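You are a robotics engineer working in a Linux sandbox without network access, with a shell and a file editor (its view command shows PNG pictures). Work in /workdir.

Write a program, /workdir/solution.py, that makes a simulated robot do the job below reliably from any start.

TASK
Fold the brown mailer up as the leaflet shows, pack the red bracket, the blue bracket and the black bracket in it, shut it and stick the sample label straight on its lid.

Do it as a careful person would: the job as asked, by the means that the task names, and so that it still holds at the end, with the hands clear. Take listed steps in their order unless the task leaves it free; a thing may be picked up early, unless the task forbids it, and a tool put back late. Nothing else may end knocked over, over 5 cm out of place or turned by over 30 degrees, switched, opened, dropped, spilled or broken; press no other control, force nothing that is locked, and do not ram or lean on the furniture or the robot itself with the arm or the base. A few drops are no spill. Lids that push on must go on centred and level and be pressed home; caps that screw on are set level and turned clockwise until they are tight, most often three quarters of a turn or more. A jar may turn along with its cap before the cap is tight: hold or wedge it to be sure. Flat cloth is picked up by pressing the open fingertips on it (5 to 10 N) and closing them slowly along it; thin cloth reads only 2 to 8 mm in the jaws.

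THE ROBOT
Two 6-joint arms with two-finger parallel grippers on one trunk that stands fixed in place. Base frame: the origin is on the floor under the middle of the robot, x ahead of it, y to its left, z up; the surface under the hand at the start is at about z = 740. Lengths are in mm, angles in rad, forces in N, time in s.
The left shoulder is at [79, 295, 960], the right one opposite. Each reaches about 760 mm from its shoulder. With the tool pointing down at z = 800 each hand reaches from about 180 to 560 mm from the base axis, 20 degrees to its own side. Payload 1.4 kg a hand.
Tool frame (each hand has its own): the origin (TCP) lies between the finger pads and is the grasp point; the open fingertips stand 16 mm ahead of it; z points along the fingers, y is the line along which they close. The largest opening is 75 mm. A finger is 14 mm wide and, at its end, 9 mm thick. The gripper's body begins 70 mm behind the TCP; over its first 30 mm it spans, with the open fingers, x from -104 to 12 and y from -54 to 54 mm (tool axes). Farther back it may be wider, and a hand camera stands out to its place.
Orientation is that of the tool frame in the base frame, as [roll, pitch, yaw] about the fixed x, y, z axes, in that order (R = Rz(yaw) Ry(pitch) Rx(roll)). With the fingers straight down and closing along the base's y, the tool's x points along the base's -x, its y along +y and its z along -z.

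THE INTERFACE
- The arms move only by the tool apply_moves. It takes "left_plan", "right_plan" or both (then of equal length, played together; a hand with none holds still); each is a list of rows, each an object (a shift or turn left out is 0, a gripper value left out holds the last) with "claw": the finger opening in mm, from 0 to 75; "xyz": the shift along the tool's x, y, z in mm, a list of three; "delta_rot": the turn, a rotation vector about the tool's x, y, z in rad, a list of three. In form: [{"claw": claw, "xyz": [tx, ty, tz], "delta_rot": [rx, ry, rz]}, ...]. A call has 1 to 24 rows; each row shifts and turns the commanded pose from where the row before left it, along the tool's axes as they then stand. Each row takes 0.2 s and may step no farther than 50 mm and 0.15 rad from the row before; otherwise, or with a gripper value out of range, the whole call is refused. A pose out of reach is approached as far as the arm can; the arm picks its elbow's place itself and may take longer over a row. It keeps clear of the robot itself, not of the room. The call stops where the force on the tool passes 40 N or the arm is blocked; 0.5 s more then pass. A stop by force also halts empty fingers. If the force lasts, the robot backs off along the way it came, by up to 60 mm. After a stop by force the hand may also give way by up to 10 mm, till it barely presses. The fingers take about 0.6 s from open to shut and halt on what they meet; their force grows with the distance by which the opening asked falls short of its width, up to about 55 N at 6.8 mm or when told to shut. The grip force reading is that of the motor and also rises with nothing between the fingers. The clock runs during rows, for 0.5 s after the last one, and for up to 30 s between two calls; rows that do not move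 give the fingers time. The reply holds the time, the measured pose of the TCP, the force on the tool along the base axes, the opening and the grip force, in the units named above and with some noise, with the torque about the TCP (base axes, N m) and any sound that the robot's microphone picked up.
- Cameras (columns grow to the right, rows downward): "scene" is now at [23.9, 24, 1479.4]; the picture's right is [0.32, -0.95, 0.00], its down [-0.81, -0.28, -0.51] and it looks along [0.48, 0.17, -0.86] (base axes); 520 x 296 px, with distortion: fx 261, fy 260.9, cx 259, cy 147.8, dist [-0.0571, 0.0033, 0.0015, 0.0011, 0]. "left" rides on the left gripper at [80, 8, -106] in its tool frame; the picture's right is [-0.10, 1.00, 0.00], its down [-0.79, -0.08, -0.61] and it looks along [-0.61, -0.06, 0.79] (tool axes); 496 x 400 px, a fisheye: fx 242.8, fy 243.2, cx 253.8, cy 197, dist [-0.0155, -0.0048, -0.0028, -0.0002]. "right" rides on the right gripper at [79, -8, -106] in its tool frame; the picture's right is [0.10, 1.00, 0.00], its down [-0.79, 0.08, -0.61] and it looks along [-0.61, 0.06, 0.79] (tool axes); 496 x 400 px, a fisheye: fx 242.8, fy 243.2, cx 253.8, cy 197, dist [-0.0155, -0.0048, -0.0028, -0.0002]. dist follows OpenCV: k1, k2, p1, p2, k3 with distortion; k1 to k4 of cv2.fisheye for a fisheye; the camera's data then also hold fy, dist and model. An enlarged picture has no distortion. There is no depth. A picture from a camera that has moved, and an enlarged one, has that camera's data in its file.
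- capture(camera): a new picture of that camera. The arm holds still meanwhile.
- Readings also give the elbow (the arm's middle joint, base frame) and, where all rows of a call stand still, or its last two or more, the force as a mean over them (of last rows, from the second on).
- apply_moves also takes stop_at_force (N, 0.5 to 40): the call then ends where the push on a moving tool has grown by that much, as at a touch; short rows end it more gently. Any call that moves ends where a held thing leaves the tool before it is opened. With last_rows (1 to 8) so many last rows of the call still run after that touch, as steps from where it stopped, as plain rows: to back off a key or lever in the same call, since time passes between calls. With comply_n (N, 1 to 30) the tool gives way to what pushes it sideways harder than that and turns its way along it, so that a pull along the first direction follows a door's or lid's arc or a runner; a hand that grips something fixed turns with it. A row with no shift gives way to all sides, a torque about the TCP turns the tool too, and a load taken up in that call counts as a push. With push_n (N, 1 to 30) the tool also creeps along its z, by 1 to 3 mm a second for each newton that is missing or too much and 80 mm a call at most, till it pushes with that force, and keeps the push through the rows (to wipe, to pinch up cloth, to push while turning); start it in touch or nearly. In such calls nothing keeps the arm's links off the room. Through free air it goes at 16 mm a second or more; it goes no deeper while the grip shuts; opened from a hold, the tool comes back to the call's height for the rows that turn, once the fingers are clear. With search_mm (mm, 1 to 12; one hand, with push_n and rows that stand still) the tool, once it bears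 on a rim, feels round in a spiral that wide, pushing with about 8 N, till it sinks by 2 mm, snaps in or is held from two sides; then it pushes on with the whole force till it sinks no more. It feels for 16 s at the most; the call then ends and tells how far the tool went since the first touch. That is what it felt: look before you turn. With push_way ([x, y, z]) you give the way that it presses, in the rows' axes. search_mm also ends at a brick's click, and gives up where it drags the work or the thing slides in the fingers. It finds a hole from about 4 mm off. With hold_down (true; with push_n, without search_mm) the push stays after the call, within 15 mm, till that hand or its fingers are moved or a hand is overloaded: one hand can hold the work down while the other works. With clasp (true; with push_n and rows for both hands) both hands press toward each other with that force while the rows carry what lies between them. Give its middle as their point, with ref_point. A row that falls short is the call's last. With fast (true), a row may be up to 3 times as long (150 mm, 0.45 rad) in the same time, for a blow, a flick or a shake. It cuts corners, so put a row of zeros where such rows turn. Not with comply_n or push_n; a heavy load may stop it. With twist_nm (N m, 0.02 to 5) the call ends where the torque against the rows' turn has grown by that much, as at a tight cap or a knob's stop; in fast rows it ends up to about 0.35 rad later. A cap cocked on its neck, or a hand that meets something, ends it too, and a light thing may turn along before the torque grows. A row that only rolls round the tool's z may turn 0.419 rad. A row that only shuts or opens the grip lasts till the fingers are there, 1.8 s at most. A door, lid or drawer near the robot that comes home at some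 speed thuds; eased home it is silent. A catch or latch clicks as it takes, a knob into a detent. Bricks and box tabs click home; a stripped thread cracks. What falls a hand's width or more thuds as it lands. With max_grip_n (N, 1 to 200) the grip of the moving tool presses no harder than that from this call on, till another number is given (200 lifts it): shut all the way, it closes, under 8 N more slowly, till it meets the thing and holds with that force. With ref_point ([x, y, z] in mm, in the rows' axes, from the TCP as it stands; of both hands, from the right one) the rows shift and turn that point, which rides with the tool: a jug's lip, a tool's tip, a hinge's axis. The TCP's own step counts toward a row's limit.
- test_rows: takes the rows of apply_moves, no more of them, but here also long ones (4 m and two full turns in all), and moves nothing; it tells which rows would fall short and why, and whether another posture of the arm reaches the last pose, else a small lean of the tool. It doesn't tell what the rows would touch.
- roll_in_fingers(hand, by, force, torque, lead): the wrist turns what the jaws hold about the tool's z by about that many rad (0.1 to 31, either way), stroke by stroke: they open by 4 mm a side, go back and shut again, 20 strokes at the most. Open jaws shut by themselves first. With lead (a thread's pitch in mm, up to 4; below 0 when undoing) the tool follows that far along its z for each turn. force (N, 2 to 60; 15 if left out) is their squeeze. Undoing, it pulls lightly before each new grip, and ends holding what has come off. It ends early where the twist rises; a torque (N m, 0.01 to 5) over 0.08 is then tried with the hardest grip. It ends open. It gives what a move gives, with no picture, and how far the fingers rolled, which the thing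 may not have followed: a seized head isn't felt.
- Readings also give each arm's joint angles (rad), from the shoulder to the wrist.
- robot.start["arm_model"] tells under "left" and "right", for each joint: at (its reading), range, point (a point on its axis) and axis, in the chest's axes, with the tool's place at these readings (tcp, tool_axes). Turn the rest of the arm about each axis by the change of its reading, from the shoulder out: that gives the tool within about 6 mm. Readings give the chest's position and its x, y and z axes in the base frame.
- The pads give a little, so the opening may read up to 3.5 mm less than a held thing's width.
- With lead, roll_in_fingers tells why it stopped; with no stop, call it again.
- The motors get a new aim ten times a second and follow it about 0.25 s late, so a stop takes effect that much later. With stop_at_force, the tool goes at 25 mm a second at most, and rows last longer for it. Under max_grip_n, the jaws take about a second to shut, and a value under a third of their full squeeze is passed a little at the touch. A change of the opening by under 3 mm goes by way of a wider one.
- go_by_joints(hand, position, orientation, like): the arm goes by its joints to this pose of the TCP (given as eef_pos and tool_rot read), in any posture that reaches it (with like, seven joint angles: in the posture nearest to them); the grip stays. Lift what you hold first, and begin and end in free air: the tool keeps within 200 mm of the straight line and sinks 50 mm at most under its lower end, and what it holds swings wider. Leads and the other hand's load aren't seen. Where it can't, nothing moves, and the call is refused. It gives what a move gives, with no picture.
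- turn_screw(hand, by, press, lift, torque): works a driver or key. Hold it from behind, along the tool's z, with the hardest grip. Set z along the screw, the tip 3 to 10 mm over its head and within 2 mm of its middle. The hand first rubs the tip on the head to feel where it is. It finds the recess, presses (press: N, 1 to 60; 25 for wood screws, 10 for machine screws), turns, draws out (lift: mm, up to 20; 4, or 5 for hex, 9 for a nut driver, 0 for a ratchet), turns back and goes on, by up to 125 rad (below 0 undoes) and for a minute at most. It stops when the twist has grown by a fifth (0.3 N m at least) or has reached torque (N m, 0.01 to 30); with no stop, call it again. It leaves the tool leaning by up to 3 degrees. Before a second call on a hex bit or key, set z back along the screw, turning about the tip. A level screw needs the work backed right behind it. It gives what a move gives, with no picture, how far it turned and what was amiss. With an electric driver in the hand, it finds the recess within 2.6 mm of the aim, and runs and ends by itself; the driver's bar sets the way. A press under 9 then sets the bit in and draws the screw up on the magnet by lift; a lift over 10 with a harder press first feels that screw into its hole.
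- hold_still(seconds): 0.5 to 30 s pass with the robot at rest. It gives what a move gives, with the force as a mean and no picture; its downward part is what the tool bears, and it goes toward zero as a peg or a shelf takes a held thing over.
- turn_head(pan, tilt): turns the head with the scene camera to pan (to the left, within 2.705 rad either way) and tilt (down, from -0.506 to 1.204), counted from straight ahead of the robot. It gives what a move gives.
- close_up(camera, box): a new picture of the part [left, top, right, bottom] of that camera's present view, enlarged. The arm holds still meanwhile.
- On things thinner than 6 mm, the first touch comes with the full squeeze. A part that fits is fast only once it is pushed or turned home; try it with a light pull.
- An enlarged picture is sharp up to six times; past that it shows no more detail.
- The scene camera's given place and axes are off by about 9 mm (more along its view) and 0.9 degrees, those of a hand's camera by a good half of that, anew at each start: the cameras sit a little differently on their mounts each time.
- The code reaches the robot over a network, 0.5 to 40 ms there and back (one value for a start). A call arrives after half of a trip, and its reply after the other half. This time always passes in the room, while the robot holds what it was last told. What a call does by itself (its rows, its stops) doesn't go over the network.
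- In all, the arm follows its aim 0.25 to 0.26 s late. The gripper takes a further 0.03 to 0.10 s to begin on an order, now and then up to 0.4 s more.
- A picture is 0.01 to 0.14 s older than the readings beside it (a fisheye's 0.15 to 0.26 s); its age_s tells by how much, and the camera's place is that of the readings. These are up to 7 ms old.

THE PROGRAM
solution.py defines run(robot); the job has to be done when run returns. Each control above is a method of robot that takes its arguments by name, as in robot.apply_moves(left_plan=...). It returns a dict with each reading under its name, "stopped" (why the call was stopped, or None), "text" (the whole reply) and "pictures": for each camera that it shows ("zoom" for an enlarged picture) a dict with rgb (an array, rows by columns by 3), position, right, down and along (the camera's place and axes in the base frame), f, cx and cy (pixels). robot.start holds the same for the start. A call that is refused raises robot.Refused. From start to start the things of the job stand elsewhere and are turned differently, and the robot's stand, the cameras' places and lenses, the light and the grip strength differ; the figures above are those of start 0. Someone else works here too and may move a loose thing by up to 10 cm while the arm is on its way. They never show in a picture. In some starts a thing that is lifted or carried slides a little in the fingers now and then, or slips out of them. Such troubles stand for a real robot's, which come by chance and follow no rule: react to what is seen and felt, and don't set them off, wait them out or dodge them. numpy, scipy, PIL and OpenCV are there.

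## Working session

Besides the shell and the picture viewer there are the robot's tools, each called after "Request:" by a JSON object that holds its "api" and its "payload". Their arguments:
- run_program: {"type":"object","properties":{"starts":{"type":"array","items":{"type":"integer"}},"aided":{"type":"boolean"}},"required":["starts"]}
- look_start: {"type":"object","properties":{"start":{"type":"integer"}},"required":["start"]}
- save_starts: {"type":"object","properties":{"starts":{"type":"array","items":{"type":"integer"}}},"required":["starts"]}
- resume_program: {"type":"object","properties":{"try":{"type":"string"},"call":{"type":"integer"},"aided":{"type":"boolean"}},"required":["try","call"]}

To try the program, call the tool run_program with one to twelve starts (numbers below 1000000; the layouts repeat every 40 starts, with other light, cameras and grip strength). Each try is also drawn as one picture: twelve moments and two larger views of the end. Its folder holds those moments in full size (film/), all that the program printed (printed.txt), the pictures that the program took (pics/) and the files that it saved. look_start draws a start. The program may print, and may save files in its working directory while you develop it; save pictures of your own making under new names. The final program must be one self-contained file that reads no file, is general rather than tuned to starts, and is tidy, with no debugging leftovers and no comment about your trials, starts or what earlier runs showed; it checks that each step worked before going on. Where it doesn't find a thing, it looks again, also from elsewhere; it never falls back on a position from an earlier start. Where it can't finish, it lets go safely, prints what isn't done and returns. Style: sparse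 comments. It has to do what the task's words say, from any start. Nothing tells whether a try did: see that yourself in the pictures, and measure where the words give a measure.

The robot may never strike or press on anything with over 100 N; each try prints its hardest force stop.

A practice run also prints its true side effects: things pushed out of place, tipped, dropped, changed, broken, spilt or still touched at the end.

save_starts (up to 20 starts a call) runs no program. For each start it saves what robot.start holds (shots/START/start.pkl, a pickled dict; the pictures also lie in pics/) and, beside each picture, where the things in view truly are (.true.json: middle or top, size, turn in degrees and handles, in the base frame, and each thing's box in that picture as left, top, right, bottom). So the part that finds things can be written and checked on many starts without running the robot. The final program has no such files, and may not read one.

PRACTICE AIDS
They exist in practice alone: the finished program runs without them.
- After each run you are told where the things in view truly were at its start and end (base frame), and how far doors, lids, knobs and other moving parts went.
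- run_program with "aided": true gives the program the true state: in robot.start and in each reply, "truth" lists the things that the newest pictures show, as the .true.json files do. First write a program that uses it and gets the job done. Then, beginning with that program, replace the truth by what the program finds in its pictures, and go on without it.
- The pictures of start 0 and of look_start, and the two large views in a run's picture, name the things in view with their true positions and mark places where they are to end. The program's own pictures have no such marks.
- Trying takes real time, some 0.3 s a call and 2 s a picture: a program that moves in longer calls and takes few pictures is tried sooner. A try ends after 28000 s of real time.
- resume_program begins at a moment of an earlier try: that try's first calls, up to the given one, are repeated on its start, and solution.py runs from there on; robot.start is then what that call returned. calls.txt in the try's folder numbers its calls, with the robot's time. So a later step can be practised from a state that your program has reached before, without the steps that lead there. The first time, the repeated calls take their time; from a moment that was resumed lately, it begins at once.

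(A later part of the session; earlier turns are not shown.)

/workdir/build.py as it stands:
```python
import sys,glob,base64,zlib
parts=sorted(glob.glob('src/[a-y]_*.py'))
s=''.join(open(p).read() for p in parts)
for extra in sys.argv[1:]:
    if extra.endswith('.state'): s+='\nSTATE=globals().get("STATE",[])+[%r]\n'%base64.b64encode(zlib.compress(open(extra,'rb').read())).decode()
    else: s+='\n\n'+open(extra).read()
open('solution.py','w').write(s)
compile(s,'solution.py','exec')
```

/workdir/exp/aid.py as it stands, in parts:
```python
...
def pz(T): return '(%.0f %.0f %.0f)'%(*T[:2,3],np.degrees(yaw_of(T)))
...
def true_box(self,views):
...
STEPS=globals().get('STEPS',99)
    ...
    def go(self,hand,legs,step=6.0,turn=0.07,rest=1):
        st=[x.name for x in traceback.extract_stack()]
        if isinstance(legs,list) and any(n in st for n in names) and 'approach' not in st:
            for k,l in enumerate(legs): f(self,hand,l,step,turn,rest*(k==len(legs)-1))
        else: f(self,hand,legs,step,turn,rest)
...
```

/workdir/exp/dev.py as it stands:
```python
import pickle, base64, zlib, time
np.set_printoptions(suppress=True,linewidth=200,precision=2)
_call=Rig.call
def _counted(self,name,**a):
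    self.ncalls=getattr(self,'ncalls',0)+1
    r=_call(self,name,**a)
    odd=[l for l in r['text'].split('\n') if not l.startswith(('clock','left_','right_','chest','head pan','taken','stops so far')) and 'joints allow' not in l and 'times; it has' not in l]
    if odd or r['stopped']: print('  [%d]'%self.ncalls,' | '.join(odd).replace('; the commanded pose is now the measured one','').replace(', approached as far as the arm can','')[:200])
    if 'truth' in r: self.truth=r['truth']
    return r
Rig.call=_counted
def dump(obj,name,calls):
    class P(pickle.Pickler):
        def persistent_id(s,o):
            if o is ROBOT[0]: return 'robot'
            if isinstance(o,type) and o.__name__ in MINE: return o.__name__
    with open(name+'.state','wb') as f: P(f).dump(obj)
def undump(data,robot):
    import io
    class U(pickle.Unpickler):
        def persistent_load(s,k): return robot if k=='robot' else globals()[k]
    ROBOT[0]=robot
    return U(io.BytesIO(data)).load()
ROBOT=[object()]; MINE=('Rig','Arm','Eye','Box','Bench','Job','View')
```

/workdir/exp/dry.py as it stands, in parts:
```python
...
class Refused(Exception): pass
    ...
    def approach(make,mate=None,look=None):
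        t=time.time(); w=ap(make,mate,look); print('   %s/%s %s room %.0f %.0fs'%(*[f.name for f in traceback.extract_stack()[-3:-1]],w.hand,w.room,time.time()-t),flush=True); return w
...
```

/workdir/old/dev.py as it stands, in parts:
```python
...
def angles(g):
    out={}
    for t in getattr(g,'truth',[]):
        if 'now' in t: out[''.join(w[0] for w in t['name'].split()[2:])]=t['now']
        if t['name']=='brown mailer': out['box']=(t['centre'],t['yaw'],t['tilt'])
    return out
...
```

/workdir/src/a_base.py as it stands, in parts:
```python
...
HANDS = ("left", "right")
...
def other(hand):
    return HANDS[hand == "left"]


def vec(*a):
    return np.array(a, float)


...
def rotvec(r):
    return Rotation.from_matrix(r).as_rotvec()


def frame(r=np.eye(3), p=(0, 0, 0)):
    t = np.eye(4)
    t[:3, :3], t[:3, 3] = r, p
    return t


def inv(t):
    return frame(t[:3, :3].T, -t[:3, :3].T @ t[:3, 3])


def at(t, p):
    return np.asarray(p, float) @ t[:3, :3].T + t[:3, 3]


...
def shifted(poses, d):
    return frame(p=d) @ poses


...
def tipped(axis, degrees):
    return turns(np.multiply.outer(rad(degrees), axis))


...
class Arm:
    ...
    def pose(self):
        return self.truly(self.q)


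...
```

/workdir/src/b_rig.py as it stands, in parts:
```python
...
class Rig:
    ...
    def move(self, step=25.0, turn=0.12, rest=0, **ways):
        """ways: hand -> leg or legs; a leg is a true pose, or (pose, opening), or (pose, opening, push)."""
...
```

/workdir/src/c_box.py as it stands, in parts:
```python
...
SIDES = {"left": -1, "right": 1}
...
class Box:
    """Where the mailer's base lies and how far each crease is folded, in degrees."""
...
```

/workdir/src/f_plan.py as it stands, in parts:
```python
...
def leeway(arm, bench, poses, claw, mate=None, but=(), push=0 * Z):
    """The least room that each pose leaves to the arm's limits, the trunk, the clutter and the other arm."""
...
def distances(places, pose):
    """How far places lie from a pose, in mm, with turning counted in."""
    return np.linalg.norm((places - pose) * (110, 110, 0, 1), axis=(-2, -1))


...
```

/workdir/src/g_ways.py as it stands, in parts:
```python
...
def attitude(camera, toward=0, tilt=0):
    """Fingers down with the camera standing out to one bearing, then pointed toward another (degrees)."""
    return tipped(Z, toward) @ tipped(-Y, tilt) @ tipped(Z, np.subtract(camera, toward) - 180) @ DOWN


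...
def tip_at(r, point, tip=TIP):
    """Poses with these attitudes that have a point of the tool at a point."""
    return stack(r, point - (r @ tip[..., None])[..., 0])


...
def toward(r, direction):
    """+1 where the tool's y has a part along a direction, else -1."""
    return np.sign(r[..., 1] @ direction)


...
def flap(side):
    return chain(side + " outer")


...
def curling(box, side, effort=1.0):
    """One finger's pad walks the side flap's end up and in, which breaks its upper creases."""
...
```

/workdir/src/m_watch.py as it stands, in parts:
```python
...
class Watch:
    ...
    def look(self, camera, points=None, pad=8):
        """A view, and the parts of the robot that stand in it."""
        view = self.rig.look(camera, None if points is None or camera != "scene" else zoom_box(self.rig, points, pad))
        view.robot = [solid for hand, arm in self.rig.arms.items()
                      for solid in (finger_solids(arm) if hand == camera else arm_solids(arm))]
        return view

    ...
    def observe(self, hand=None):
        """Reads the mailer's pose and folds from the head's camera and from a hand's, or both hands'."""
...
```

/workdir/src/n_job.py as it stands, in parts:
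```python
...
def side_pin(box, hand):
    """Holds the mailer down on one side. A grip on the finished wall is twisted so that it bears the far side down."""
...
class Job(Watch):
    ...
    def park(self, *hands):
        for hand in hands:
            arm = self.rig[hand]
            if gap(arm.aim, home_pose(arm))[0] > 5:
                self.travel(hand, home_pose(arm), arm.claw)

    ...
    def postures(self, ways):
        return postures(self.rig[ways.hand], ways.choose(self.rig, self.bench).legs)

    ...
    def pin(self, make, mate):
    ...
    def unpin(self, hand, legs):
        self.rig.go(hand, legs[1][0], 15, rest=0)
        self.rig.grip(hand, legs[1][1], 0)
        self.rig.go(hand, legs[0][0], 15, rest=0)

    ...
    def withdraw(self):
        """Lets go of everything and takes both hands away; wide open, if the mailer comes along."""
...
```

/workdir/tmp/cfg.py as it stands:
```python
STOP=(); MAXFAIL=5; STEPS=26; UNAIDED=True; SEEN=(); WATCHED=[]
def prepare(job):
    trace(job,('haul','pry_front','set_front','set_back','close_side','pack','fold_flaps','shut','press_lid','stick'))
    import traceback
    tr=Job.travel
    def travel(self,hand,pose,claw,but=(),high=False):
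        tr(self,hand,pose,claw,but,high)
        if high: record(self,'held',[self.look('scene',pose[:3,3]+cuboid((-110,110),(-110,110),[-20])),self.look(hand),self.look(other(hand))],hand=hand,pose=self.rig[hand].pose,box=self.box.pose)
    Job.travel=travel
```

```bash
cd /workdir; cp tmp/cfg.py tmp/cfg_full.py; cat > tmp/cfg_curl.py <<'E'
STOP=(); MAXFAIL=5; STEPS=26; UNAIDED=True
VAR={'A':dict(),'B':dict(N=10,c=6),'C':dict(N=13,c=9),'D':dict(N=10,c=6,lean=3),'E':dict(N=10,c=6,lean=0,claw=0),
     'G':dict(N=10,c=6,step=1.5,rest=3),'H':dict(N=10,c=6,step=25,rest=3),'I':dict(N=10,c=6,lean=11),'J':dict(N=10,c=6,fw=3),'K':dict(N=10,c=6,down=7,rest=3)}
def trial(job,side,pinned,fw0,name,N=6.5,c=0,lean=6,claw=75,step=5,rest=0,fw=None,down=3):
    rig,box,s=job.rig,job.box,SIDES[side]; A=rig[side]; o=other(side)
    r=tipped(X,fw0 if fw is None else fw)@tipped(Y,s*lean)@attitude(-90); inward=-s*box.pose[:3,0]
    tip=vec(8,toward(r,s*X)*(claw/2 if claw else -9),16)
    P=lambda x,z,f=0,d=0:(box.pose@tip_at(r,vec(s*x,-10,z),tip),claw,inward*f-Z*d)
    if leeway(A,job.bench,np.array([P(225,22)[0],P(213,0)[0]]),claw).min()<0: print(side,name,'noreach'); return
    hold=lambda f:(pinned[0],pinned[1],pinned[2]-inward*f)
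    where=lambda:at(inv(box.pose)@A.pose,tip)*(s,1,1)
    rig.go(side,P(225,22),10,rest=0); rig.go(side,P(224,0,0,5),5,rest=0); a=where()
    rig.move(5,0.07,rest,**{side:P(213,0,N,down),o:hold(c)}); b=where()
    rig.go(side,P(211,18,N,0),step,rest=2); e=where(); ang=np.degrees(rotvec(box.pose[:3,:3].T@A.pose[:3,:3]@r.T))
    v=job.look(side); t=true_box(job,[v]); B=Box(np.eye(4),t.angles); h=at(B.frame(side+' inner'),(55.6,0,0))[2]-1.5
    print(side,name,'OK ' if h>8 else 'bad','h%.0f'%h,[round(t.angles[n]) for n in flap(side)],a.round(1),b.round(1),e.round(1),ang.round(),'d%.0f'%distances(t.pose,box.pose),'#%d'%rig.ncalls)
    if h>8: rig.go(side,P(213,2,N/2,0),5,rest=0)
    else: rig.go(side,P(213,22,0,0),8,rest=0)
    rig.move(8,0.07,0,**{side:P(225,22 if h<=8 else 4),o:hold(0)})
    if distances(t.pose,box.pose)>2.5: rig.go(side,P(225,22),10,rest=0); job.observe(side)
def prepare(job):
    k=int(abs(job.box.pose[0,3])*10)
    for side in SIDES:
      try:
        legs=job.pin(lambda: side_pin(job.box,other(side)),job.postures(curling(job.box,side))); P=job.rig[other(side)]; pinned=(P.aim,P.claw,P.push)
        w=job.approach(lambda:[curling(job.box,side)]); fw=(15,24,33)[w.way]; print('fw',fw,pz(job.box.pose))
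        names=list(VAR); names=names[k%10:]+names[:k%10]; k+=5
        for n in names: trial(job,side,pinned,fw,n,**VAR[n])
        job.rig.go(side,shifted(job.rig[side].aim,Z*60),12); job.unpin(other(side),legs); job.park(*HANDS); job.observe()
      except job.troubles as e: print('trouble',e); job.withdraw(); job.observe()
    raise SystemExit
E
python3 build.py exp/dev.py tmp/cfg_curl.py exp/aid.py
```

```text
(no output)
```

Request:
{"api": "run_program", "payload": {"starts": [1,4,5,6,8,10,13,18,28,30], "aided": true}}

```text
start 1: the program ran to its end; ended at 342 s after 273 calls; force stops 0; side effects: none; picture: runs/130_start1/film.png
truly, at the start (base frame, mm): brown mailer middle [345.0, 305.0, 741.0], turned -87.0 degrees; red bracket middle [275.0, -84.0, 758.0], turned -68.0 degrees; brown mailer inside top [349.0, 305.0, 743.0], turned -87.0 degrees; blue bracket middle [436.0, -114.0, 758.0], turned 73.0 degrees; black bracket middle [452.0, 89.0, 758.0], turned -61.0 degrees; sample label middle [534.0, 54.0, 815.0], turned -100.0 degrees; brown mailer right outer wall middle [351.0, 183.0, 741.0], turned to -0.0 degrees (shut 90.0, open 0.0); brown mailer right front ear middle [266.0, 187.0, 741.0], turned to -0.0 degrees (shut 90.0, open 0.0); brown mailer front wall middle [260.0, 302.0, 741.0], turned to 0.0 degrees (shut 90.0, open 0.0); brown mailer right wall top middle [352.0, 151.0, 741.0], turned to 0.0 degrees (shut 90.0, open 0.0); brown mailer right inner wall middle [353.0, 119.0, 741.0], turned to 0.0 degrees (shut 90.0, open 0.0); brown mailer right back ear middle [434.0, 194.0, 741.0], turned to 0.0 degrees (shut 90.0, open 0.0); brown mailer back wall middle [431.0, 309.0, 741.0], turned to -0.0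 degrees (shut 90.0, open 0.0); brown mailer left front ear middle [256.0, 416.0, 741.0], turned to -0.0 degrees (shut 90.0, open 0.0); brown mailer left outer wall middle [340.0, 428.0, 741.0], turned to -0.0 degrees (shut 90.0, open 0.0); brown mailer right lid wing middle [520.0, 210.0, 741.0], turned to 0.0 degrees (shut 90.0, open 0.0)
truly, at the end (base frame, mm): brown mailer middle [350.0, 307.0, 741.0], turned -88.0 degrees; red bracket middle [275.0, -84.0, 758.0], turned -68.0 degrees; brown mailer inside top [354.0, 307.0, 743.0], turned -88.0 degrees; blue bracket middle [436.0, -114.0, 758.0], turned 73.0 degrees; black bracket middle [452.0, 89.0, 758.0], turned -61.0 degrees; sample label middle [534.0, 54.0, 815.0], turned -100.0 degrees; pallet bracket middle [320.0, -331.0, 762.0], turned -87.0 degrees; pallet bracket middle [320.0, -277.0, 762.0], turned -90.0 degrees; brown mailer front wall middle [264.0, 303.0, 742.0], turned to 0.1 degrees (shut 90.0, open 0.0); pallet bracket middle [320.0, -223.0, 762.0], turned -93.0 degrees; pallet bracket middle [420.0, -331.0, 762.0], turned -89.0 degrees; shallow bracket tray middle [370.0, -277.0, 747.0], turned -90.0 degrees; pallet bracket middle [420.0, -277.0, 762.0], turned -92.0 degrees; brown mailer left front ear middle [261.0, 418.0, 742.0], turned to 0.0 degrees (shut 90.0, open 0.0); brown mailer left outer wall middle [344.0, 429.0, 741.0], turned to -0.0 degrees (shut 90.0, open 0.0); brown mailer back wall middle [435.0, 310.0, 742.0], turned to 0.0 degrees (shut 90.0, open 0.0)
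truly, parts that move: brown mailer right outer wall turns from 90 (shut) to 0 (open) degrees: -0 at the start, -0 to 3.6 on the way, -0 at the end; brown mailer right front ear turns from 90 (shut) to 0 (open) degrees: -0 at the start, -0 to -0 on the way, 0 at the end; brown mailer front wall turns from 90 (shut) to 0 (open) degrees: 0 at the start, 0 to 0.2 on the way, 0.1 at the end; brown mailer right wall top turns from 90 (shut) to 0 (open) degrees: 0 at the start, -0.2 to 7.6 on the way, 0.3 at the end; brown mailer right inner wall turns from 90 (shut) to 0 (open) degrees: 0 at the start, 0 to 7.8 on the way, 0.5 at the end; brown mailer right back ear turns from 90 (shut) to 0 (open) degrees: 0 at the start, 0 to 0 on the way, 0 at the end; brown mailer back wall turns from 90 (shut) to 0 (open) degrees: -0 at the start, -0 to -0 on the way, 0 at the end; brown mailer left front ear turns from 90 (shut) to 0 (open) degrees: -0 at the start, -0 to -0 on the way, 0 at the end

start 4: the program ran to its end; ended at 274 s after 211 calls; force stops 0; side effects: none; picture: runs/130_start4/film.png
truly, at the start (base frame, mm): brown mailer middle [465.0, 251.0, 741.0], turned -92.0 degrees; red bracket middle [360.0, 16.0, 758.0], turned -96.0 degrees; brown mailer inside top [469.0, 250.0, 743.0], turned -92.0 degrees; blue bracket middle [370.0, -50.0, 758.0], turned 73.0 degrees; black bracket middle [460.0, -139.0, 758.0], turned 37.0 degrees; sample label middle [590.0, -102.0, 815.0], turned -70.0 degrees; pallet bracket middle [420.0, -381.0, 762.0], turned -87.0 degrees; pallet bracket middle [420.0, -327.0, 762.0], turned -90.0 degrees; brown mailer right front ear middle [377.0, 139.0, 741.0], turned to -0.0 degrees (shut 90.0, open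 0.0); pallet bracket middle [420.0, -273.0, 762.0], turned -93.0 degrees; brown mailer front wall middle [380.0, 254.0, 741.0], turned to 0.0 degrees (shut 90.0, open 0.0); shallow bracket tray middle [470.0, -327.0, 747.0], turned -90.0 degrees; pallet bracket middle [520.0, -381.0, 762.0], turned -89.0 degrees; brown mailer right outer wall middle [461.0, 128.0, 741.0], turned to -0.0 degrees (shut 90.0, open 0.0); pallet bracket middle [520.0, -327.0, 762.0], turned -92.0 degrees; brown mailer right wall top middle [459.0, 96.0, 741.0], turned to 0.0 degrees (shut 90.0, open 0.0)
truly, at the end (base frame, mm): brown mailer middle [466.0, 247.0, 742.0], turned -93.0 degrees; red bracket middle [360.0, 16.0, 758.0], turned -96.0 degrees; brown mailer inside top [470.0, 247.0, 743.0], turned -93.0 degrees; blue bracket middle [370.0, -50.0, 758.0], turned 73.0 degrees; black bracket middle [460.0, -139.0, 758.0], turned 37.0 degrees; sample label middle [590.0, -102.0, 815.0], turned -70.0 degrees; pallet bracket middle [420.0, -327.0, 762.0], turned -90.0 degrees; pallet bracket middle [420.0, -381.0, 762.0], turned -87.0 degrees; pallet bracket middle [420.0, -273.0, 762.0], turned -93.0 degrees; brown mailer left front ear middle [388.0, 366.0, 742.0], turned to 0.0 degrees (shut 90.0, open 0.0); shallow bracket tray middle [470.0, -327.0, 747.0], turned -90.0 degrees; brown mailer front wall middle [381.0, 252.0, 742.0], turned to 0.2 degrees (shut 90.0, open 0.0); pallet bracket middle [520.0, -327.0, 762.0], turned -92.0 degrees; pallet bracket middle [520.0, -381.0, 762.0], turned -89.0 degrees; pallet bracket middle [520.0, -273.0, 762.0], turned -88.0 degrees; brown mailer left outer wall middle [472.0, 370.0, 742.0], turned to 0.1 degrees (shut 90.0, open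 0.0)
truly, parts that move: brown mailer right front ear turns from 90 (shut) to 0 (open) degrees: -0 at the start, -0 to -0 on the way, 0 at the end; brown mailer front wall turns from 90 (shut) to 0 (open) degrees: 0 at the start, 0 to 0.2 on the way, 0.2 at the end; brown mailer right outer wall turns from 90 (shut) to 0 (open) degrees: -0 at the start, -0 to 0.6 on the way, 0.5 at the end; brown mailer right wall top turns from 90 (shut) to 0 (open) degrees: 0 at the start, 0 to 0.6 on the way, 0.6 at the end; brown mailer left front ear turns from 90 (shut) to 0 (open) degrees: -0 at the start, -0 to -0 on the way, 0 at the end; brown mailer left outer wall turns from 90 (shut) to 0 (open) degrees: -0 at the start, -0 to 3.5 on the way, 0.1 at the end; brown mailer left wall top turns from 90 (shut) to 0 (open) degrees: 0 at the start, 0 to 10.3 on the way, -0 at the end; brown mailer back wall turns from 90 (shut) to 0 (open) degrees: -0 at the start, -0 to -0 on the way, -0 at the end

start 5: the program ran to its end; ended at 340 s after 269 calls; force stops 0; side effects: none; picture: runs/130_start5/film.png
truly, at the start (base frame, mm): brown mailer middle [407.0, 179.0, 741.0], turned -103.0 degrees; red bracket middle [312.0, -198.0, 758.0], turned -6.0 degrees; brown mailer inside top [411.0, 178.0, 743.0], turned -103.0 degrees; blue bracket middle [480.0, -72.0, 758.0], turned 41.0 degrees; black bracket middle [345.0, -109.0, 758.0], turned 161.0 degrees; sample label middle [445.0, -232.0, 815.0], turned -55.0 degrees; pallet bracket middle [370.0, -481.0, 762.0], turned -87.0 degrees; brown mailer right front ear middle [299.0, 86.0, 741.0], turned to -0.0 degrees (shut 90.0, open 0.0); brown mailer front wall middle [324.0, 198.0,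 741.0], turned to 0.0 degrees (shut 90.0, open 0.0); pallet bracket middle [370.0, -427.0, 762.0], turned -90.0 degrees; brown mailer right outer wall middle [379.0, 60.0, 741.0], turned to -0.0 degrees (shut 90.0, open 0.0); brown mailer right wall top middle [372.0, 28.0, 741.0], turned to 0.0 degrees (shut 90.0, open 0.0); pallet bracket middle [470.0, -481.0, 762.0], turned -89.0 degrees; shallow bracket tray middle [420.0, -427.0, 747.0], turned -90.0 degrees; pallet bracket middle [370.0, -373.0, 762.0], turned -93.0 degrees; brown mailer right inner wall middle [365.0, -3.0, 741.0], turned to 0.0 degrees (shut 90.0, open 0.0)
truly, at the end (base frame, mm): brown mailer middle [413.0, 183.0, 742.0], turned -102.0 degrees; red bracket middle [312.0, -198.0, 758.0], turned -6.0 degrees; brown mailer inside top [417.0, 182.0, 743.0], turned -102.0 degrees; blue bracket middle [480.0, -72.0, 758.0], turned 41.0 degrees; black bracket middle [345.0, -109.0, 758.0], turned 161.0 degrees; sample label middle [445.0, -232.0, 815.0], turned -55.0 degrees; pallet bracket middle [370.0, -373.0, 762.0], turned -93.0 degrees; brown mailer left front ear middle [355.0, 313.0, 742.0], turned to 0.0 degrees (shut 90.0, open 0.0); pallet bracket middle [370.0, -427.0, 762.0], turned -90.0 degrees; pallet bracket middle [370.0, -481.0, 762.0], turned -87.0 degrees; pallet bracket middle [470.0, -373.0, 762.0], turned -88.0 degrees; brown mailer front wall middle [330.0, 201.0, 742.0], turned to 0.2 degrees (shut 90.0, open 0.0); brown mailer left outer wall middle [439.0, 303.0, 742.0], turned to 0.1 degrees (shut 90.0, open 0.0); shallow bracket tray middle [420.0, -427.0, 747.0], turned -90.0 degrees; brown mailer left wall top middle [446.0, 334.0, 742.0], turned to 0.4 degrees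 (shut 90.0, open 0.0); brown mailer left inner wall middle [453.0, 365.0, 742.0], turned to 0.5 degrees (shut 90.0, open 0.0)
truly, parts that move: brown mailer right front ear turns from 90 (shut) to 0 (open) degrees: -0 at the start, -0 to -0 on the way, 0 at the end; brown mailer front wall turns from 90 (shut) to 0 (open) degrees: 0 at the start, 0 to 0.2 on the way, 0.2 at the end; brown mailer right outer wall turns from 90 (shut) to 0 (open) degrees: -0 at the start, -0 to 4 on the way, 0.4 at the end; brown mailer right wall top turns from 90 (shut) to 0 (open) degrees: 0 at the start, -0.2 to 11 on the way, 1.1 at the end; brown mailer right inner wall turns from 90 (shut) to 0 (open) degrees: 0 at the start, -0.2 to 11 on the way, 1.2 at the end; brown mailer left front ear turns from 90 (shut) to 0 (open) degrees: -0 at the start, -0 to -0 on the way, 0 at the end; brown mailer left outer wall turns from 90 (shut) to 0 (open) degrees: -0 at the start, -0 to 3.9 on the way, 0.1 at the end; brown mailer left wall top turns from 90 (shut) to 0 (open) degrees: 0 at the start, -0.1 to 10.2 on the way, 0.4 at the end

start 6: the program ran to its end; ended at 331 s after 268 calls; force stops 0; side effects: none; picture: runs/130_start6/film.png
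truly, at the start (base frame, mm): brown mailer middle [451.0, 53.0, 741.0], turned -86.0 degrees; red bracket middle [473.0, -246.0, 758.0], turned -1.0 degrees; brown mailer inside top [455.0, 53.0, 743.0], turned -86.0 degrees; blue bracket middle [364.0, -201.0, 758.0], turned 106.0 degrees; black bracket middle [401.0, -269.0, 758.0], turned -48.0 degrees; sample label middle [614.0, -165.0, 815.0], turned -74.0 degrees; brown mailer front wall middle [367.0, 46.0, 741.0], turned to 0.0 degrees (shut 90.0, open 0.0); brown mailer right front ear middle [376.0, -68.0, 741.0], turned to -0.0 degrees (shut 90.0, open 0.0); brown mailer right inner wall middle [466.0, -134.0, 741.0], turned to 0.0 degrees (shut 90.0, open 0.0); brown mailer left front ear middle [359.0, 161.0, 741.0], turned to -0.0 degrees (shut 90.0, open 0.0); pallet bracket middle [420.0, -373.0, 762.0], turned -93.0 degrees; brown mailer right wall top middle [463.0, -102.0, 741.0], turned to 0.0 degrees (shut 90.0, open 0.0); brown mailer right outer wall middle [461.0, -70.0, 741.0], turned to -0.0 degrees (shut 90.0, open 0.0); pallet bracket middle [420.0, -427.0, 762.0], turned -90.0 degrees; brown mailer left outer wall middle [442.0, 175.0, 741.0], turned to -0.0 degrees (shut 90.0, open 0.0); pallet bracket middle [520.0, -373.0, 762.0], turned -88.0 degrees
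truly, at the end (base frame, mm): brown mailer middle [456.0, 56.0, 741.0], turned -84.0 degrees; red bracket middle [477.0, -280.0, 758.0], turned 2.0 degrees; brown mailer inside top [460.0, 56.0, 743.0], turned -84.0 degrees; blue bracket middle [364.0, -201.0, 758.0], turned 106.0 degrees; black bracket middle [401.0, -269.0, 758.0], turned -48.0 degrees; sample label middle [614.0, -165.0, 815.0], turned -74.0 degrees; pallet bracket middle [420.0, -373.0, 762.0], turned -93.0 degrees; pallet bracket middle [420.0, -427.0, 762.0], turned -90.0 degrees; pallet bracket middle [420.0, -481.0, 762.0], turned -87.0 degrees; brown mailer left inner wall middle [436.0, 241.0, 742.0], turned to 0.7 degrees (shut 90.0, open 0.0); shallow bracket tray middle [470.0, -427.0, 747.0], turned -90.0 degrees; brown mailer left wall top middle [439.0, 209.0, 742.0], turned to 0.6 degrees (shut 90.0, open 0.0); brown mailer left front ear middle [360.0, 160.0, 742.0], turned to 0.2 degrees (shut 90.0, open 0.0); pallet bracket middle [520.0, -373.0, 762.0], turned -88.0 degrees; pallet bracket middle [520.0, -427.0, 762.0], turned -92.0 degrees; brown mailer left outer wall middle [443.0, 177.0, 742.0], turned to 0.1 degrees (shut 90.0, open 0.0)
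truly, parts that move: brown mailer front wall turns from 90 (shut) to 0 (open) degrees: 0 at the start, 0 to 0.2 on the way, 0.2 at the end; brown mailer right front ear turns from 90 (shut) to 0 (open) degrees: -0 at the start, -0 to 0.4 on the way, 0.3 at the end; brown mailer right inner wall turns from 90 (shut) to 0 (open) degrees: 0 at the start, 0 to 8.8 on the way, 0 at the end; brown mailer left front ear turns from 90 (shut) to 0 (open) degrees: -0 at the start, -0 to 0.2 on the way, 0.2 at the end; brown mailer right wall top turns from 90 (shut) to 0 (open) degrees: 0 at the start, -0.1 to 8.3 on the way, -0 at the end; brown mailer right outer wall turns from 90 (shut) to 0 (open) degrees: -0 at the start, -0 to 2.6 on the way, 0 at the end; brown mailer left outer wall turns from 90 (shut) to 0 (open) degrees: -0 at the start, -0 to 4.6 on the way, 0.1 at the end; brown mailer right back ear turns from 90 (shut) to 0 (open) degrees: 0 at the start, 0 to 0.4 on the way, 0.4 at the end

start 8: the program ran to its end; ended at 198 s after 158 calls; force stops 1, the hardest at 40 N; side effects: none; picture: runs/130_start8/film.png
truly, at the start (base frame, mm): brown mailer middle [417.0, 227.0, 741.0], turned -102.0 degrees; red bracket middle [341.0, -51.0, 758.0], turned 98.0 degrees; brown mailer inside top [421.0, 227.0, 743.0], turned -102.0 degrees; blue bracket middle [399.0, -117.0, 758.0], turned -109.0 degrees; black bracket middle [379.0, -206.0, 758.0], turned 37.0 degrees; sample label middle [502.0, -132.0, 815.0], turned -65.0 degrees; pallet bracket middle [370.0, -431.0, 762.0], turned -87.0 degrees; brown mailer front wall middle [333.0, 245.0, 741.0], turned to 0.0 degrees (shut 90.0, open 0.0); pallet bracket middle [370.0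, -377.0, 762.0], turned -90.0 degrees; brown mailer right outer wall middle [392.0, 108.0, 741.0], turned to -0.0 degrees (shut 90.0, open 0.0); brown mailer right front ear middle [311.0, 132.0, 741.0], turned to -0.0 degrees (shut 90.0, open 0.0); brown mailer right wall top middle [386.0, 76.0, 741.0], turned to 0.0 degrees (shut 90.0, open 0.0); brown mailer back wall middle [501.0, 210.0, 741.0], turned to -0.0 degrees (shut 90.0, open 0.0); pallet bracket middle [370.0, -323.0, 762.0], turned -93.0 degrees; brown mailer right back ear middle [476.0, 98.0, 741.0], turned to 0.0 degrees (shut 90.0, open 0.0); brown mailer right inner wall middle [379.0, 45.0, 741.0], turned to 0.0 degrees (shut 90.0, open 0.0)
truly, at the end (base frame, mm): brown mailer middle [420.0, 224.0, 742.0], turned -104.0 degrees; red bracket middle [339.0, -51.0, 758.0], turned 98.0 degrees; brown mailer inside top [424.0, 223.0, 743.0], turned -104.0 degrees; blue bracket middle [399.0, -117.0, 758.0], turned -109.0 degrees; black bracket middle [379.0, -206.0, 758.0], turned 37.0 degrees; sample label middle [502.0, -132.0, 815.0], turned -65.0 degrees; pallet bracket middle [370.0, -323.0, 762.0], turned -93.0 degrees; pallet bracket middle [370.0, -377.0, 762.0], turned -90.0 degrees; pallet bracket middle [370.0, -431.0, 762.0], turned -87.0 degrees; shallow bracket tray middle [420.0, -377.0, 747.0], turned -90.0 degrees; brown mailer left front ear middle [365.0, 356.0, 742.0], turned to 0.0 degrees (shut 90.0, open 0.0); pallet bracket middle [470.0, -323.0, 762.0], turned -88.0 degrees; pallet bracket middle [470.0, -377.0, 762.0], turned -92.0 degrees; brown mailer front wall middle [337.0, 244.0, 742.0], turned to 0.2 degrees (shut 90.0, open 0.0); pallet bracket middle [470.0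, -431.0, 762.0], turned -89.0 degrees; brown mailer left outer wall middle [449.0, 343.0, 742.0], turned to 0.1 degrees (shut 90.0, open 0.0)
truly, parts that move: brown mailer front wall turns from 90 (shut) to 0 (open) degrees: 0 at the start, 0 to 0.2 on the way, 0.2 at the end; brown mailer right outer wall turns from 90 (shut) to 0 (open) degrees: -0 at the start, -0 to 0.6 on the way, 0.5 at the end; brown mailer right front ear turns from 90 (shut) to 0 (open) degrees: -0 at the start, -0 to 0.2 on the way, 0.2 at the end; brown mailer right wall top turns from 90 (shut) to 0 (open) degrees: 0 at the start, 0 to 0.4 on the way, 0.4 at the end; brown mailer back wall turns from 90 (shut) to 0 (open) degrees: -0 at the start, -0 to 0.1 on the way, -0 at the end; brown mailer right back ear turns from 90 (shut) to 0 (open) degrees: 0 at the start, 0 to 0.1 on the way, 0.1 at the end; brown mailer right inner wall turns from 90 (shut) to 0 (open) degrees: 0 at the start, -0.1 to 0.5 on the way, 0.5 at the end; brown mailer left front ear turns from 90 (shut) to 0 (open) degrees: -0 at the start, -0 to -0 on the way, 0 at the end

start 10: the program ran to its end; ended at 336 s after 259 calls; force stops 0; side effects: none; picture: runs/130_start10/film.png
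truly, at the start (base frame, mm): brown mailer middle [409.0, 98.0, 741.0], turned -73.0 degrees; red bracket middle [294.0, -107.0, 758.0], turned 175.0 degrees; brown mailer inside top [413.0, 99.0, 743.0], turned -73.0 degrees; blue bracket middle [441.0, -193.0, 758.0], turned -25.0 degrees; black bracket middle [349.0, -281.0, 758.0], turned 49.0 degrees; sample label middle [563.0, -57.0, 815.0], turned -110.0 degrees; brown mailer front wall middle [328.0, 74.0, 741.0], turned to 0.0 degrees (shut 90.0, open 0.0); brown mailer left front ear middle [296.0, 184.0, 741.0], turned to -0.0 degrees (shut 90.0, open 0.0); brown mailer left outer wall middle [374.0, 216.0, 741.0], turned to -0.0 degrees (shut 90.0, open 0.0); brown mailer left wall top middle [365.0, 247.0, 741.0], turned to 0.0 degrees (shut 90.0, open 0.0); brown mailer right front ear middle [362.0, -36.0, 741.0], turned to -0.0 degrees (shut 90.0, open 0.0); brown mailer left inner wall middle [356.0, 277.0, 741.0], turned to 0.0 degrees (shut 90.0, open 0.0); brown mailer back wall middle [492.0, 123.0, 741.0], turned to -0.0 degrees (shut 90.0, open 0.0); brown mailer right outer wall middle [444.0, -19.0, 741.0], turned to -0.0 degrees (shut 90.0, open 0.0); brown mailer left back ear middle [457.0, 232.0, 741.0], turned to 0.0 degrees (shut 90.0, open 0.0); pallet bracket middle [370.0, -373.0, 762.0], turned -93.0 degrees
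truly, at the end (base frame, mm): brown mailer middle [413.0, 96.0, 741.0], turned -74.0 degrees; red bracket middle [294.0, -107.0, 758.0], turned 175.0 degrees; brown mailer inside top [417.0, 97.0, 743.0], turned -74.0 degrees; blue bracket middle [441.0, -193.0, 758.0], turned -25.0 degrees; black bracket middle [349.0, -281.0, 758.0], turned 49.0 degrees; sample label middle [563.0, -56.0, 815.0], turned -110.0 degrees; pallet bracket middle [370.0, -373.0, 762.0], turned -93.0 degrees; pallet bracket middle [370.0, -427.0, 762.0], turned -90.0 degrees; brown mailer left inner wall middle [360.0, 275.0, 742.0], turned to 0.5 degrees (shut 90.0, open 0.0); brown mailer left wall top middle [369.0, 245.0, 742.0], turned to 0.4 degrees (shut 90.0, open 0.0); pallet bracket middle [370.0, -481.0, 762.0], turned -87.0 degrees; pallet bracket middle [470.0, -373.0, 762.0], turned -88.0 degrees; shallow bracket tray middle [420.0, -427.0, 747.0], turned -90.0 degrees; brown mailer left outer wall middle [378.0, 214.0, 742.0], turned to 0.0 degrees (shut 90.0, open 0.0); pallet bracket middle [470.0, -427.0, 762.0], turned -92.0 degrees; brown mailer left front ear middle [300.0, 183.0, 742.0], turned to 0.0 degrees (shut 90.0, open 0.0)
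truly, parts that move: brown mailer front wall turns from 90 (shut) to 0 (open) degrees: 0 at the start, 0 to 0.3 on the way, 0.3 at the end; brown mailer left front ear turns from 90 (shut) to 0 (open) degrees: -0 at the start, -0 to -0 on the way, 0 at the end; brown mailer left outer wall turns from 90 (shut) to 0 (open) degrees: -0 at the start, -0 to 3.9 on the way, 0 at the end; brown mailer left wall top turns from 90 (shut) to 0 (open) degrees: 0 at the start, 0 to 8.3 on the way, 0.4 at the end; brown mailer right front ear turns from 90 (shut) to 0 (open) degrees: -0 at the start, -0 to -0 on the way, 0 at the end; brown mailer left inner wall turns from 90 (shut) to 0 (open) degrees: 0 at the start, 0 to 8.9 on the way, 0.5 at the end; brown mailer back wall turns from 90 (shut) to 0 (open) degrees: -0 at the start, -0 to 0.1 on the way, 0 at the end; brown mailer right outer wall turns from 90 (shut) to 0 (open) degrees: -0 at the start, -0 to 3.5 on the way, 0 at the end

start 13: the program ran to its end; ended at 333 s after 260 calls; force stops 1, the hardest at 40 N; side effects: none; picture: runs/130_start13/film.png
truly, at the start (base frame, mm): brown mailer middle [378.0, 186.0, 741.0], turned -81.0 degrees; red bracket middle [474.0, -72.0, 758.0], turned -11.0 degrees; brown mailer inside top [382.0, 187.0, 743.0], turned -81.0 degrees; blue bracket middle [312.0, -95.0, 758.0], turned -91.0 degrees; black bracket middle [350.0, -219.0, 758.0], turned 17.0 degrees; sample label middle [532.0, -51.0, 815.0], turned -83.0 degrees; brown mailer front wall middle [293.0, 174.0, 741.0], turned to 0.0 degrees (shut 90.0, open 0.0); brown mailer right inner wall middle [406.0, 2.0, 741.0], turned to 0.0 degrees (shut 90.0, open 0.0); brown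 mailer right front ear middle [312.0, 60.0, 741.0], turned to -0.0 degrees (shut 90.0, open 0.0); brown mailer right wall top middle [401.0, 33.0, 741.0], turned to 0.0 degrees (shut 90.0, open 0.0); brown mailer right outer wall middle [396.0, 65.0, 741.0], turned to -0.0 degrees (shut 90.0, open 0.0); brown mailer left front ear middle [277.0, 287.0, 741.0], turned to -0.0 degrees (shut 90.0, open 0.0); brown mailer back wall middle [462.0, 199.0, 741.0], turned to -0.0 degrees (shut 90.0, open 0.0); pallet bracket middle [370.0, -323.0, 762.0], turned -93.0 degrees; brown mailer left outer wall middle [359.0, 308.0, 741.0], turned to -0.0 degrees (shut 90.0, open 0.0); brown mailer right back ear middle [478.0, 85.0, 741.0], turned to 0.0 degrees (shut 90.0, open 0.0)
truly, at the end (base frame, mm): brown mailer middle [380.0, 186.0, 741.0], turned -82.0 degrees; red bracket middle [474.0, -72.0, 758.0], turned -11.0 degrees; brown mailer inside top [384.0, 186.0, 743.0], turned -82.0 degrees; blue bracket middle [312.0, -95.0, 758.0], turned -91.0 degrees; black bracket middle [350.0, -219.0, 758.0], turned 17.0 degrees; sample label middle [532.0, -51.0, 815.0], turned -83.0 degrees; pallet bracket middle [370.0, -323.0, 762.0], turned -93.0 degrees; pallet bracket middle [370.0, -377.0, 762.0], turned -90.0 degrees; pallet bracket middle [370.0, -431.0, 762.0], turned -87.0 degrees; brown mailer left wall top middle [359.0, 339.0, 742.0], turned to 1.1 degrees (shut 90.0, open 0.0); brown mailer left inner wall middle [355.0, 371.0, 743.0], turned to 1.1 degrees (shut 90.0, open 0.0); brown mailer left outer wall middle [364.0, 307.0, 742.0], turned to 0.1 degrees (shut 90.0, open 0.0); brown mailer left front ear middle [281.0, 288.0, 742.0], turned to 0.0 degrees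 (shut 90.0, open 0.0); shallow bracket tray middle [420.0, -377.0, 747.0], turned -90.0 degrees; pallet bracket middle [470.0, -323.0, 762.0], turned -88.0 degrees; pallet bracket middle [470.0, -377.0, 762.0], turned -92.0 degrees
truly, parts that move: brown mailer front wall turns from 90 (shut) to 0 (open) degrees: 0 at the start, 0 to 0.2 on the way, 0.2 at the end; brown mailer right inner wall turns from 90 (shut) to 0 (open) degrees: 0 at the start, 0 to 7.5 on the way, 0 at the end; brown mailer right front ear turns from 90 (shut) to 0 (open) degrees: -0 at the start, -0 to 0.2 on the way, 0.2 at the end; brown mailer right wall top turns from 90 (shut) to 0 (open) degrees: 0 at the start, 0 to 7.4 on the way, -0 at the end; brown mailer right outer wall turns from 90 (shut) to 0 (open) degrees: -0 at the start, -0 to 3.1 on the way, 0.1 at the end; brown mailer left front ear turns from 90 (shut) to 0 (open) degrees: -0 at the start, -0 to -0 on the way, 0 at the end; brown mailer back wall turns from 90 (shut) to 0 (open) degrees: -0 at the start, -0 to -0 on the way, 0 at the end; brown mailer left outer wall turns from 90 (shut) to 0 (open) degrees: -0 at the start, -0 to 2.1 on the way, 0.1 at the end

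start 18: the program ran to its end; ended at 264 s after 214 calls; force stops 0; side effects: none; picture: runs/130_start18/film.png
truly, at the start (base frame, mm): brown mailer middle [419.0, 288.0, 741.0], turned -78.0 degrees; red bracket middle [364.0, -11.0, 758.0], turned 82.0 degrees; brown mailer inside top [423.0, 289.0, 743.0], turned -78.0 degrees; blue bracket middle [444.0, -30.0, 758.0], turned -15.0 degrees; black bracket middle [444.0, -165.0, 758.0], turned 83.0 degrees; sample label middle [564.0, -81.0, 815.0], turned -69.0 degrees; brown mailer front wall middle [336.0, 270.0, 741.0], turned to 0.0 degrees (shut 90.0, open 0.0); pallet bracket middle [420.0, -381.0, 762.0], turned -87.0 degrees; brown mailer right front ear middle [361.0, 158.0, 741.0], turned to -0.0 degrees (shut 90.0, open 0.0); pallet bracket middle [420.0, -327.0, 762.0], turned -90.0 degrees; brown mailer right outer wall middle [445.0, 168.0, 741.0], turned to -0.0 degrees (shut 90.0, open 0.0); brown mailer left front ear middle [312.0, 382.0, 741.0], turned to -0.0 degrees (shut 90.0, open 0.0); pallet bracket middle [420.0, -273.0, 762.0], turned -93.0 degrees; brown mailer right wall top middle [452.0, 137.0, 741.0], turned to 0.0 degrees (shut 90.0, open 0.0); shallow bracket tray middle [470.0, -327.0, 747.0], turned -90.0 degrees; brown mailer right inner wall middle [459.0, 106.0, 741.0], turned to 0.0 degrees (shut 90.0, open 0.0)
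truly, at the end (base frame, mm): brown mailer middle [422.0, 284.0, 742.0], turned -79.0 degrees; red bracket middle [364.0, -11.0, 758.0], turned 82.0 degrees; brown mailer inside top [426.0, 284.0, 743.0], turned -79.0 degrees; blue bracket middle [444.0, -30.0, 758.0], turned -15.0 degrees; black bracket middle [444.0, -165.0, 758.0], turned 83.0 degrees; sample label middle [564.0, -81.0, 815.0], turned -69.0 degrees; pallet bracket middle [420.0, -327.0, 762.0], turned -90.0 degrees; pallet bracket middle [420.0, -381.0, 762.0], turned -87.0 degrees; pallet bracket middle [420.0, -273.0, 762.0], turned -93.0 degrees; brown mailer left front ear middle [318.0, 380.0, 742.0], turned to 0.0 degrees (shut 90.0, open 0.0); brown mailer front wall middle [339.0, 267.0, 742.0], turned to 0.1 degrees (shut 90.0, open 0.0); shallow bracket tray middle [470.0, -327.0, 747.0], turned -90.0 degrees; brown mailer left outer wall middle [399.0, 404.0, 742.0], turned to 0.1 degrees (shut 90.0, open 0.0); brown mailer left wall top middle [393.0, 436.0, 742.0], turned to -0.0 degrees (shut 90.0, open 0.0); pallet bracket middle [520.0, -327.0, 762.0], turned -92.0 degrees; brown mailer left inner wall middle [387.0, 467.0, 742.0], turned to -0.0 degrees (shut 90.0, open 0.0)
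truly, parts that move: brown mailer front wall turns from 90 (shut) to 0 (open) degrees: 0 at the start, 0 to 0.1 on the way, 0.1 at the end; brown mailer right front ear turns from 90 (shut) to 0 (open) degrees: -0 at the start, -0 to -0 on the way, 0 at the end; brown mailer right outer wall turns from 90 (shut) to 0 (open) degrees: -0 at the start, -0 to 0.6 on the way, 0.5 at the end; brown mailer left front ear turns from 90 (shut) to 0 (open) degrees: -0 at the start, -0 to -0 on the way, 0 at the end; brown mailer right wall top turns from 90 (shut) to 0 (open) degrees: 0 at the start, 0 to 1 on the way, 1 at the end; brown mailer right inner wall turns from 90 (shut) to 0 (open) degrees: 0 at the start, 0 to 1 on the way, 1 at the end; brown mailer left outer wall turns from 90 (shut) to 0 (open) degrees: -0 at the start, -0 to 3.6 on the way, 0.1 at the end; brown mailer left wall top turns from 90 (shut) to 0 (open) degrees: 0 at the start, 0 to 8.4 on the way, -0 at the end

start 28: the program ran to its end; ended at 345 s after 275 calls; force stops 0; side effects: none; picture: runs/130_start28/film.png
truly, at the start (base frame, mm): brown mailer middle [420.0, 157.0, 741.0], turned -74.0 degrees; red bracket middle [578.0, -227.0, 758.0], turned -92.0 degrees; brown mailer inside top [424.0, 158.0, 743.0], turned -74.0 degrees; blue bracket middle [454.0, -134.0, 758.0], turned -53.0 degrees; black bracket middle [411.0, -236.0, 758.0], turned -66.0 degrees; sample label middle [620.0, -106.0, 815.0], turned -74.0 degrees; brown mailer front wall middle [338.0, 133.0, 741.0], turned to 0.0 degrees (shut 90.0, open 0.0); brown mailer right front ear middle [371.0, 23.0, 741.0], turned to -0.0 degrees (shut 90.0, open 0.0); brown mailer right outer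 wall middle [454.0, 39.0, 741.0], turned to -0.0 degrees (shut 90.0, open 0.0); brown mailer left front ear middle [307.0, 244.0, 741.0], turned to -0.0 degrees (shut 90.0, open 0.0); brown mailer right wall top middle [463.0, 8.0, 741.0], turned to 0.0 degrees (shut 90.0, open 0.0); pallet bracket middle [420.0, -373.0, 762.0], turned -93.0 degrees; brown mailer right inner wall middle [472.0, -22.0, 741.0], turned to 0.0 degrees (shut 90.0, open 0.0); brown mailer left outer wall middle [386.0, 275.0, 741.0], turned to -0.0 degrees (shut 90.0, open 0.0); brown mailer back wall middle [502.0, 181.0, 741.0], turned to -0.0 degrees (shut 90.0, open 0.0); brown mailer right back ear middle [533.0, 70.0, 741.0], turned to 0.0 degrees (shut 90.0, open 0.0)
truly, at the end (base frame, mm): brown mailer middle [423.0, 157.0, 741.0], turned -73.0 degrees; red bracket middle [578.0, -227.0, 758.0], turned -92.0 degrees; brown mailer inside top [427.0, 158.0, 743.0], turned -73.0 degrees; blue bracket middle [454.0, -134.0, 758.0], turned -53.0 degrees; black bracket middle [411.0, -236.0, 758.0], turned -66.0 degrees; sample label middle [620.0, -106.0, 815.0], turned -74.0 degrees; pallet bracket middle [420.0, -373.0, 762.0], turned -93.0 degrees; brown mailer left inner wall middle [368.0, 336.0, 742.0], turned to 0.3 degrees (shut 90.0, open 0.0); brown mailer left wall top middle [378.0, 305.0, 742.0], turned to 0.1 degrees (shut 90.0, open 0.0); brown mailer left front ear middle [309.0, 242.0, 742.0], turned to 0.0 degrees (shut 90.0, open 0.0); pallet bracket middle [420.0, -427.0, 762.0], turned -90.0 degrees; brown mailer left outer wall middle [387.0, 274.0, 742.0], turned to 0.0 degrees (shut 90.0, open 0.0); pallet bracket middle [420.0, -481.0, 762.0], turned -87.0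 degrees; brown mailer left back ear middle [470.0, 292.0, 742.0], turned to 0.0 degrees (shut 90.0, open 0.0); shallow bracket tray middle [470.0, -427.0, 747.0], turned -90.0 degrees; pallet bracket middle [520.0, -373.0, 762.0], turned -88.0 degrees
truly, parts that move: brown mailer front wall turns from 90 (shut) to 0 (open) degrees: 0 at the start, 0 to 0.2 on the way, 0.2 at the end; brown mailer right front ear turns from 90 (shut) to 0 (open) degrees: -0 at the start, -0 to 0.2 on the way, 0.2 at the end; brown mailer right outer wall turns from 90 (shut) to 0 (open) degrees: -0 at the start, -0 to 3.9 on the way, 0.3 at the end; brown mailer left front ear turns from 90 (shut) to 0 (open) degrees: -0 at the start, -0 to -0 on the way, 0 at the end; brown mailer right wall top turns from 90 (shut) to 0 (open) degrees: 0 at the start, 0 to 8.7 on the way, 0.8 at the end; brown mailer right inner wall turns from 90 (shut) to 0 (open) degrees: 0 at the start, 0 to 8.7 on the way, 0.8 at the end; brown mailer left outer wall turns from 90 (shut) to 0 (open) degrees: -0 at the start, -0 to 3.9 on the way, 0 at the end; brown mailer back wall turns from 90 (shut) to 0 (open) degrees: -0 at the start, -0 to -0 on the way, 0 at the end

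start 30: the program ran to its end; ended at 291 s after 230 calls; force stops 1, the hardest at 40 N; side effects: none; picture: runs/130_start30/film.png
truly, at the start (base frame, mm): brown mailer middle [429.0, 249.0, 741.0], turned -115.0 degrees; red bracket middle [388.0, -96.0, 758.0], turned -167.0 degrees; brown mailer inside top [432.0, 248.0, 743.0], turned -115.0 degrees; blue bracket middle [404.0, -185.0, 758.0], turned -84.0 degrees; black bracket middle [310.0, -97.0, 758.0], turned 86.0 degrees; sample label middle [497.0, -62.0, 815.0], turned -115.0 degrees; pallet bracket middle [370.0, -431.0, 762.0], turned -87.0 degrees; brown mailer right front ear middle [304.0, 181.0, 741.0], turned to -0.0 degrees (shut 90.0, open 0.0); brown mailer front wall middle [352.0, 286.0, 741.0], turned to 0.0 degrees (shut 90.0, open 0.0); pallet bracket middle [370.0, -377.0, 762.0], turned -90.0 degrees; brown mailer right outer wall middle [377.0, 139.0, 741.0], turned to -0.0 degrees (shut 90.0, open 0.0); pallet bracket middle [470.0, -431.0, 762.0], turned -89.0 degrees; brown mailer right wall top middle [363.0, 109.0, 741.0], turned to 0.0 degrees (shut 90.0, open 0.0); shallow bracket tray middle [420.0, -377.0, 747.0], turned -90.0 degrees; brown mailer right inner wall middle [349.0, 81.0, 741.0], turned to 0.0 degrees (shut 90.0, open 0.0); pallet bracket middle [470.0, -377.0, 762.0], turned -92.0 degrees
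truly, at the end (base frame, mm): brown mailer middle [431.0, 243.0, 742.0], turned -119.0 degrees; red bracket middle [388.0, -96.0, 758.0], turned -167.0 degrees; brown mailer inside top [435.0, 241.0, 743.0], turned -119.0 degrees; blue bracket middle [404.0, -185.0, 758.0], turned -84.0 degrees; black bracket middle [310.0, -97.0, 758.0], turned 86.0 degrees; sample label middle [497.0, -62.0, 815.0], turned -115.0 degrees; pallet bracket middle [370.0, -323.0, 762.0], turned -93.0 degrees; pallet bracket middle [370.0, -377.0, 762.0], turned -90.0 degrees; pallet bracket middle [370.0, -431.0, 762.0], turned -87.0 degrees; brown mailer front wall middle [357.0, 285.0, 742.0], turned to 0.1 degrees (shut 90.0, open 0.0); shallow bracket tray middle [420.0, -377.0, 747.0], turned -90.0 degrees; brown mailer left front ear middle [414.0, 385.0, 742.0], turned to 0.0 degrees (shut 90.0, open 0.0); pallet bracket middle [470.0, -323.0, 762.0], turned -88.0 degrees; pallet bracket middle [470.0, -377.0, 762.0], turned -92.0 degrees; pallet bracket middle [470.0, -431.0, 762.0], turned -89.0 degrees; brown mailer right front ear middle [302.0, 184.0, 742.0], turned to 0.0 degrees (shut 90.0, open 0.0)
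truly, parts that move: brown mailer right front ear turns from 90 (shut) to 0 (open) degrees: -0 at the start, -0 to -0 on the way, 0 at the end; brown mailer front wall turns from 90 (shut) to 0 (open) degrees: 0 at the start, 0 to 0.1 on the way, 0.1 at the end; brown mailer right outer wall turns from 90 (shut) to 0 (open) degrees: -0 at the start, -0 to 2 on the way, 0 at the end; brown mailer right wall top turns from 90 (shut) to 0 (open) degrees: 0 at the start, -0.1 to 8.1 on the way, -0.1 at the end; brown mailer right inner wall turns from 90 (shut) to 0 (open) degrees: 0 at the start, 0 to 8 on the way, 0.1 at the end; brown mailer left front ear turns from 90 (shut) to 0 (open) degrees: -0 at the start, -0 to -0 on the way, 0 at the end; brown mailer back wall turns from 90 (shut) to 0 (open) degrees: -0 at the start, -0 to -0 on the way, -0 at the end; brown mailer left outer wall turns from 90 (shut) to 0 (open) degrees: -0 at the start, -0 to 3.6 on the way, -0 at the end
```

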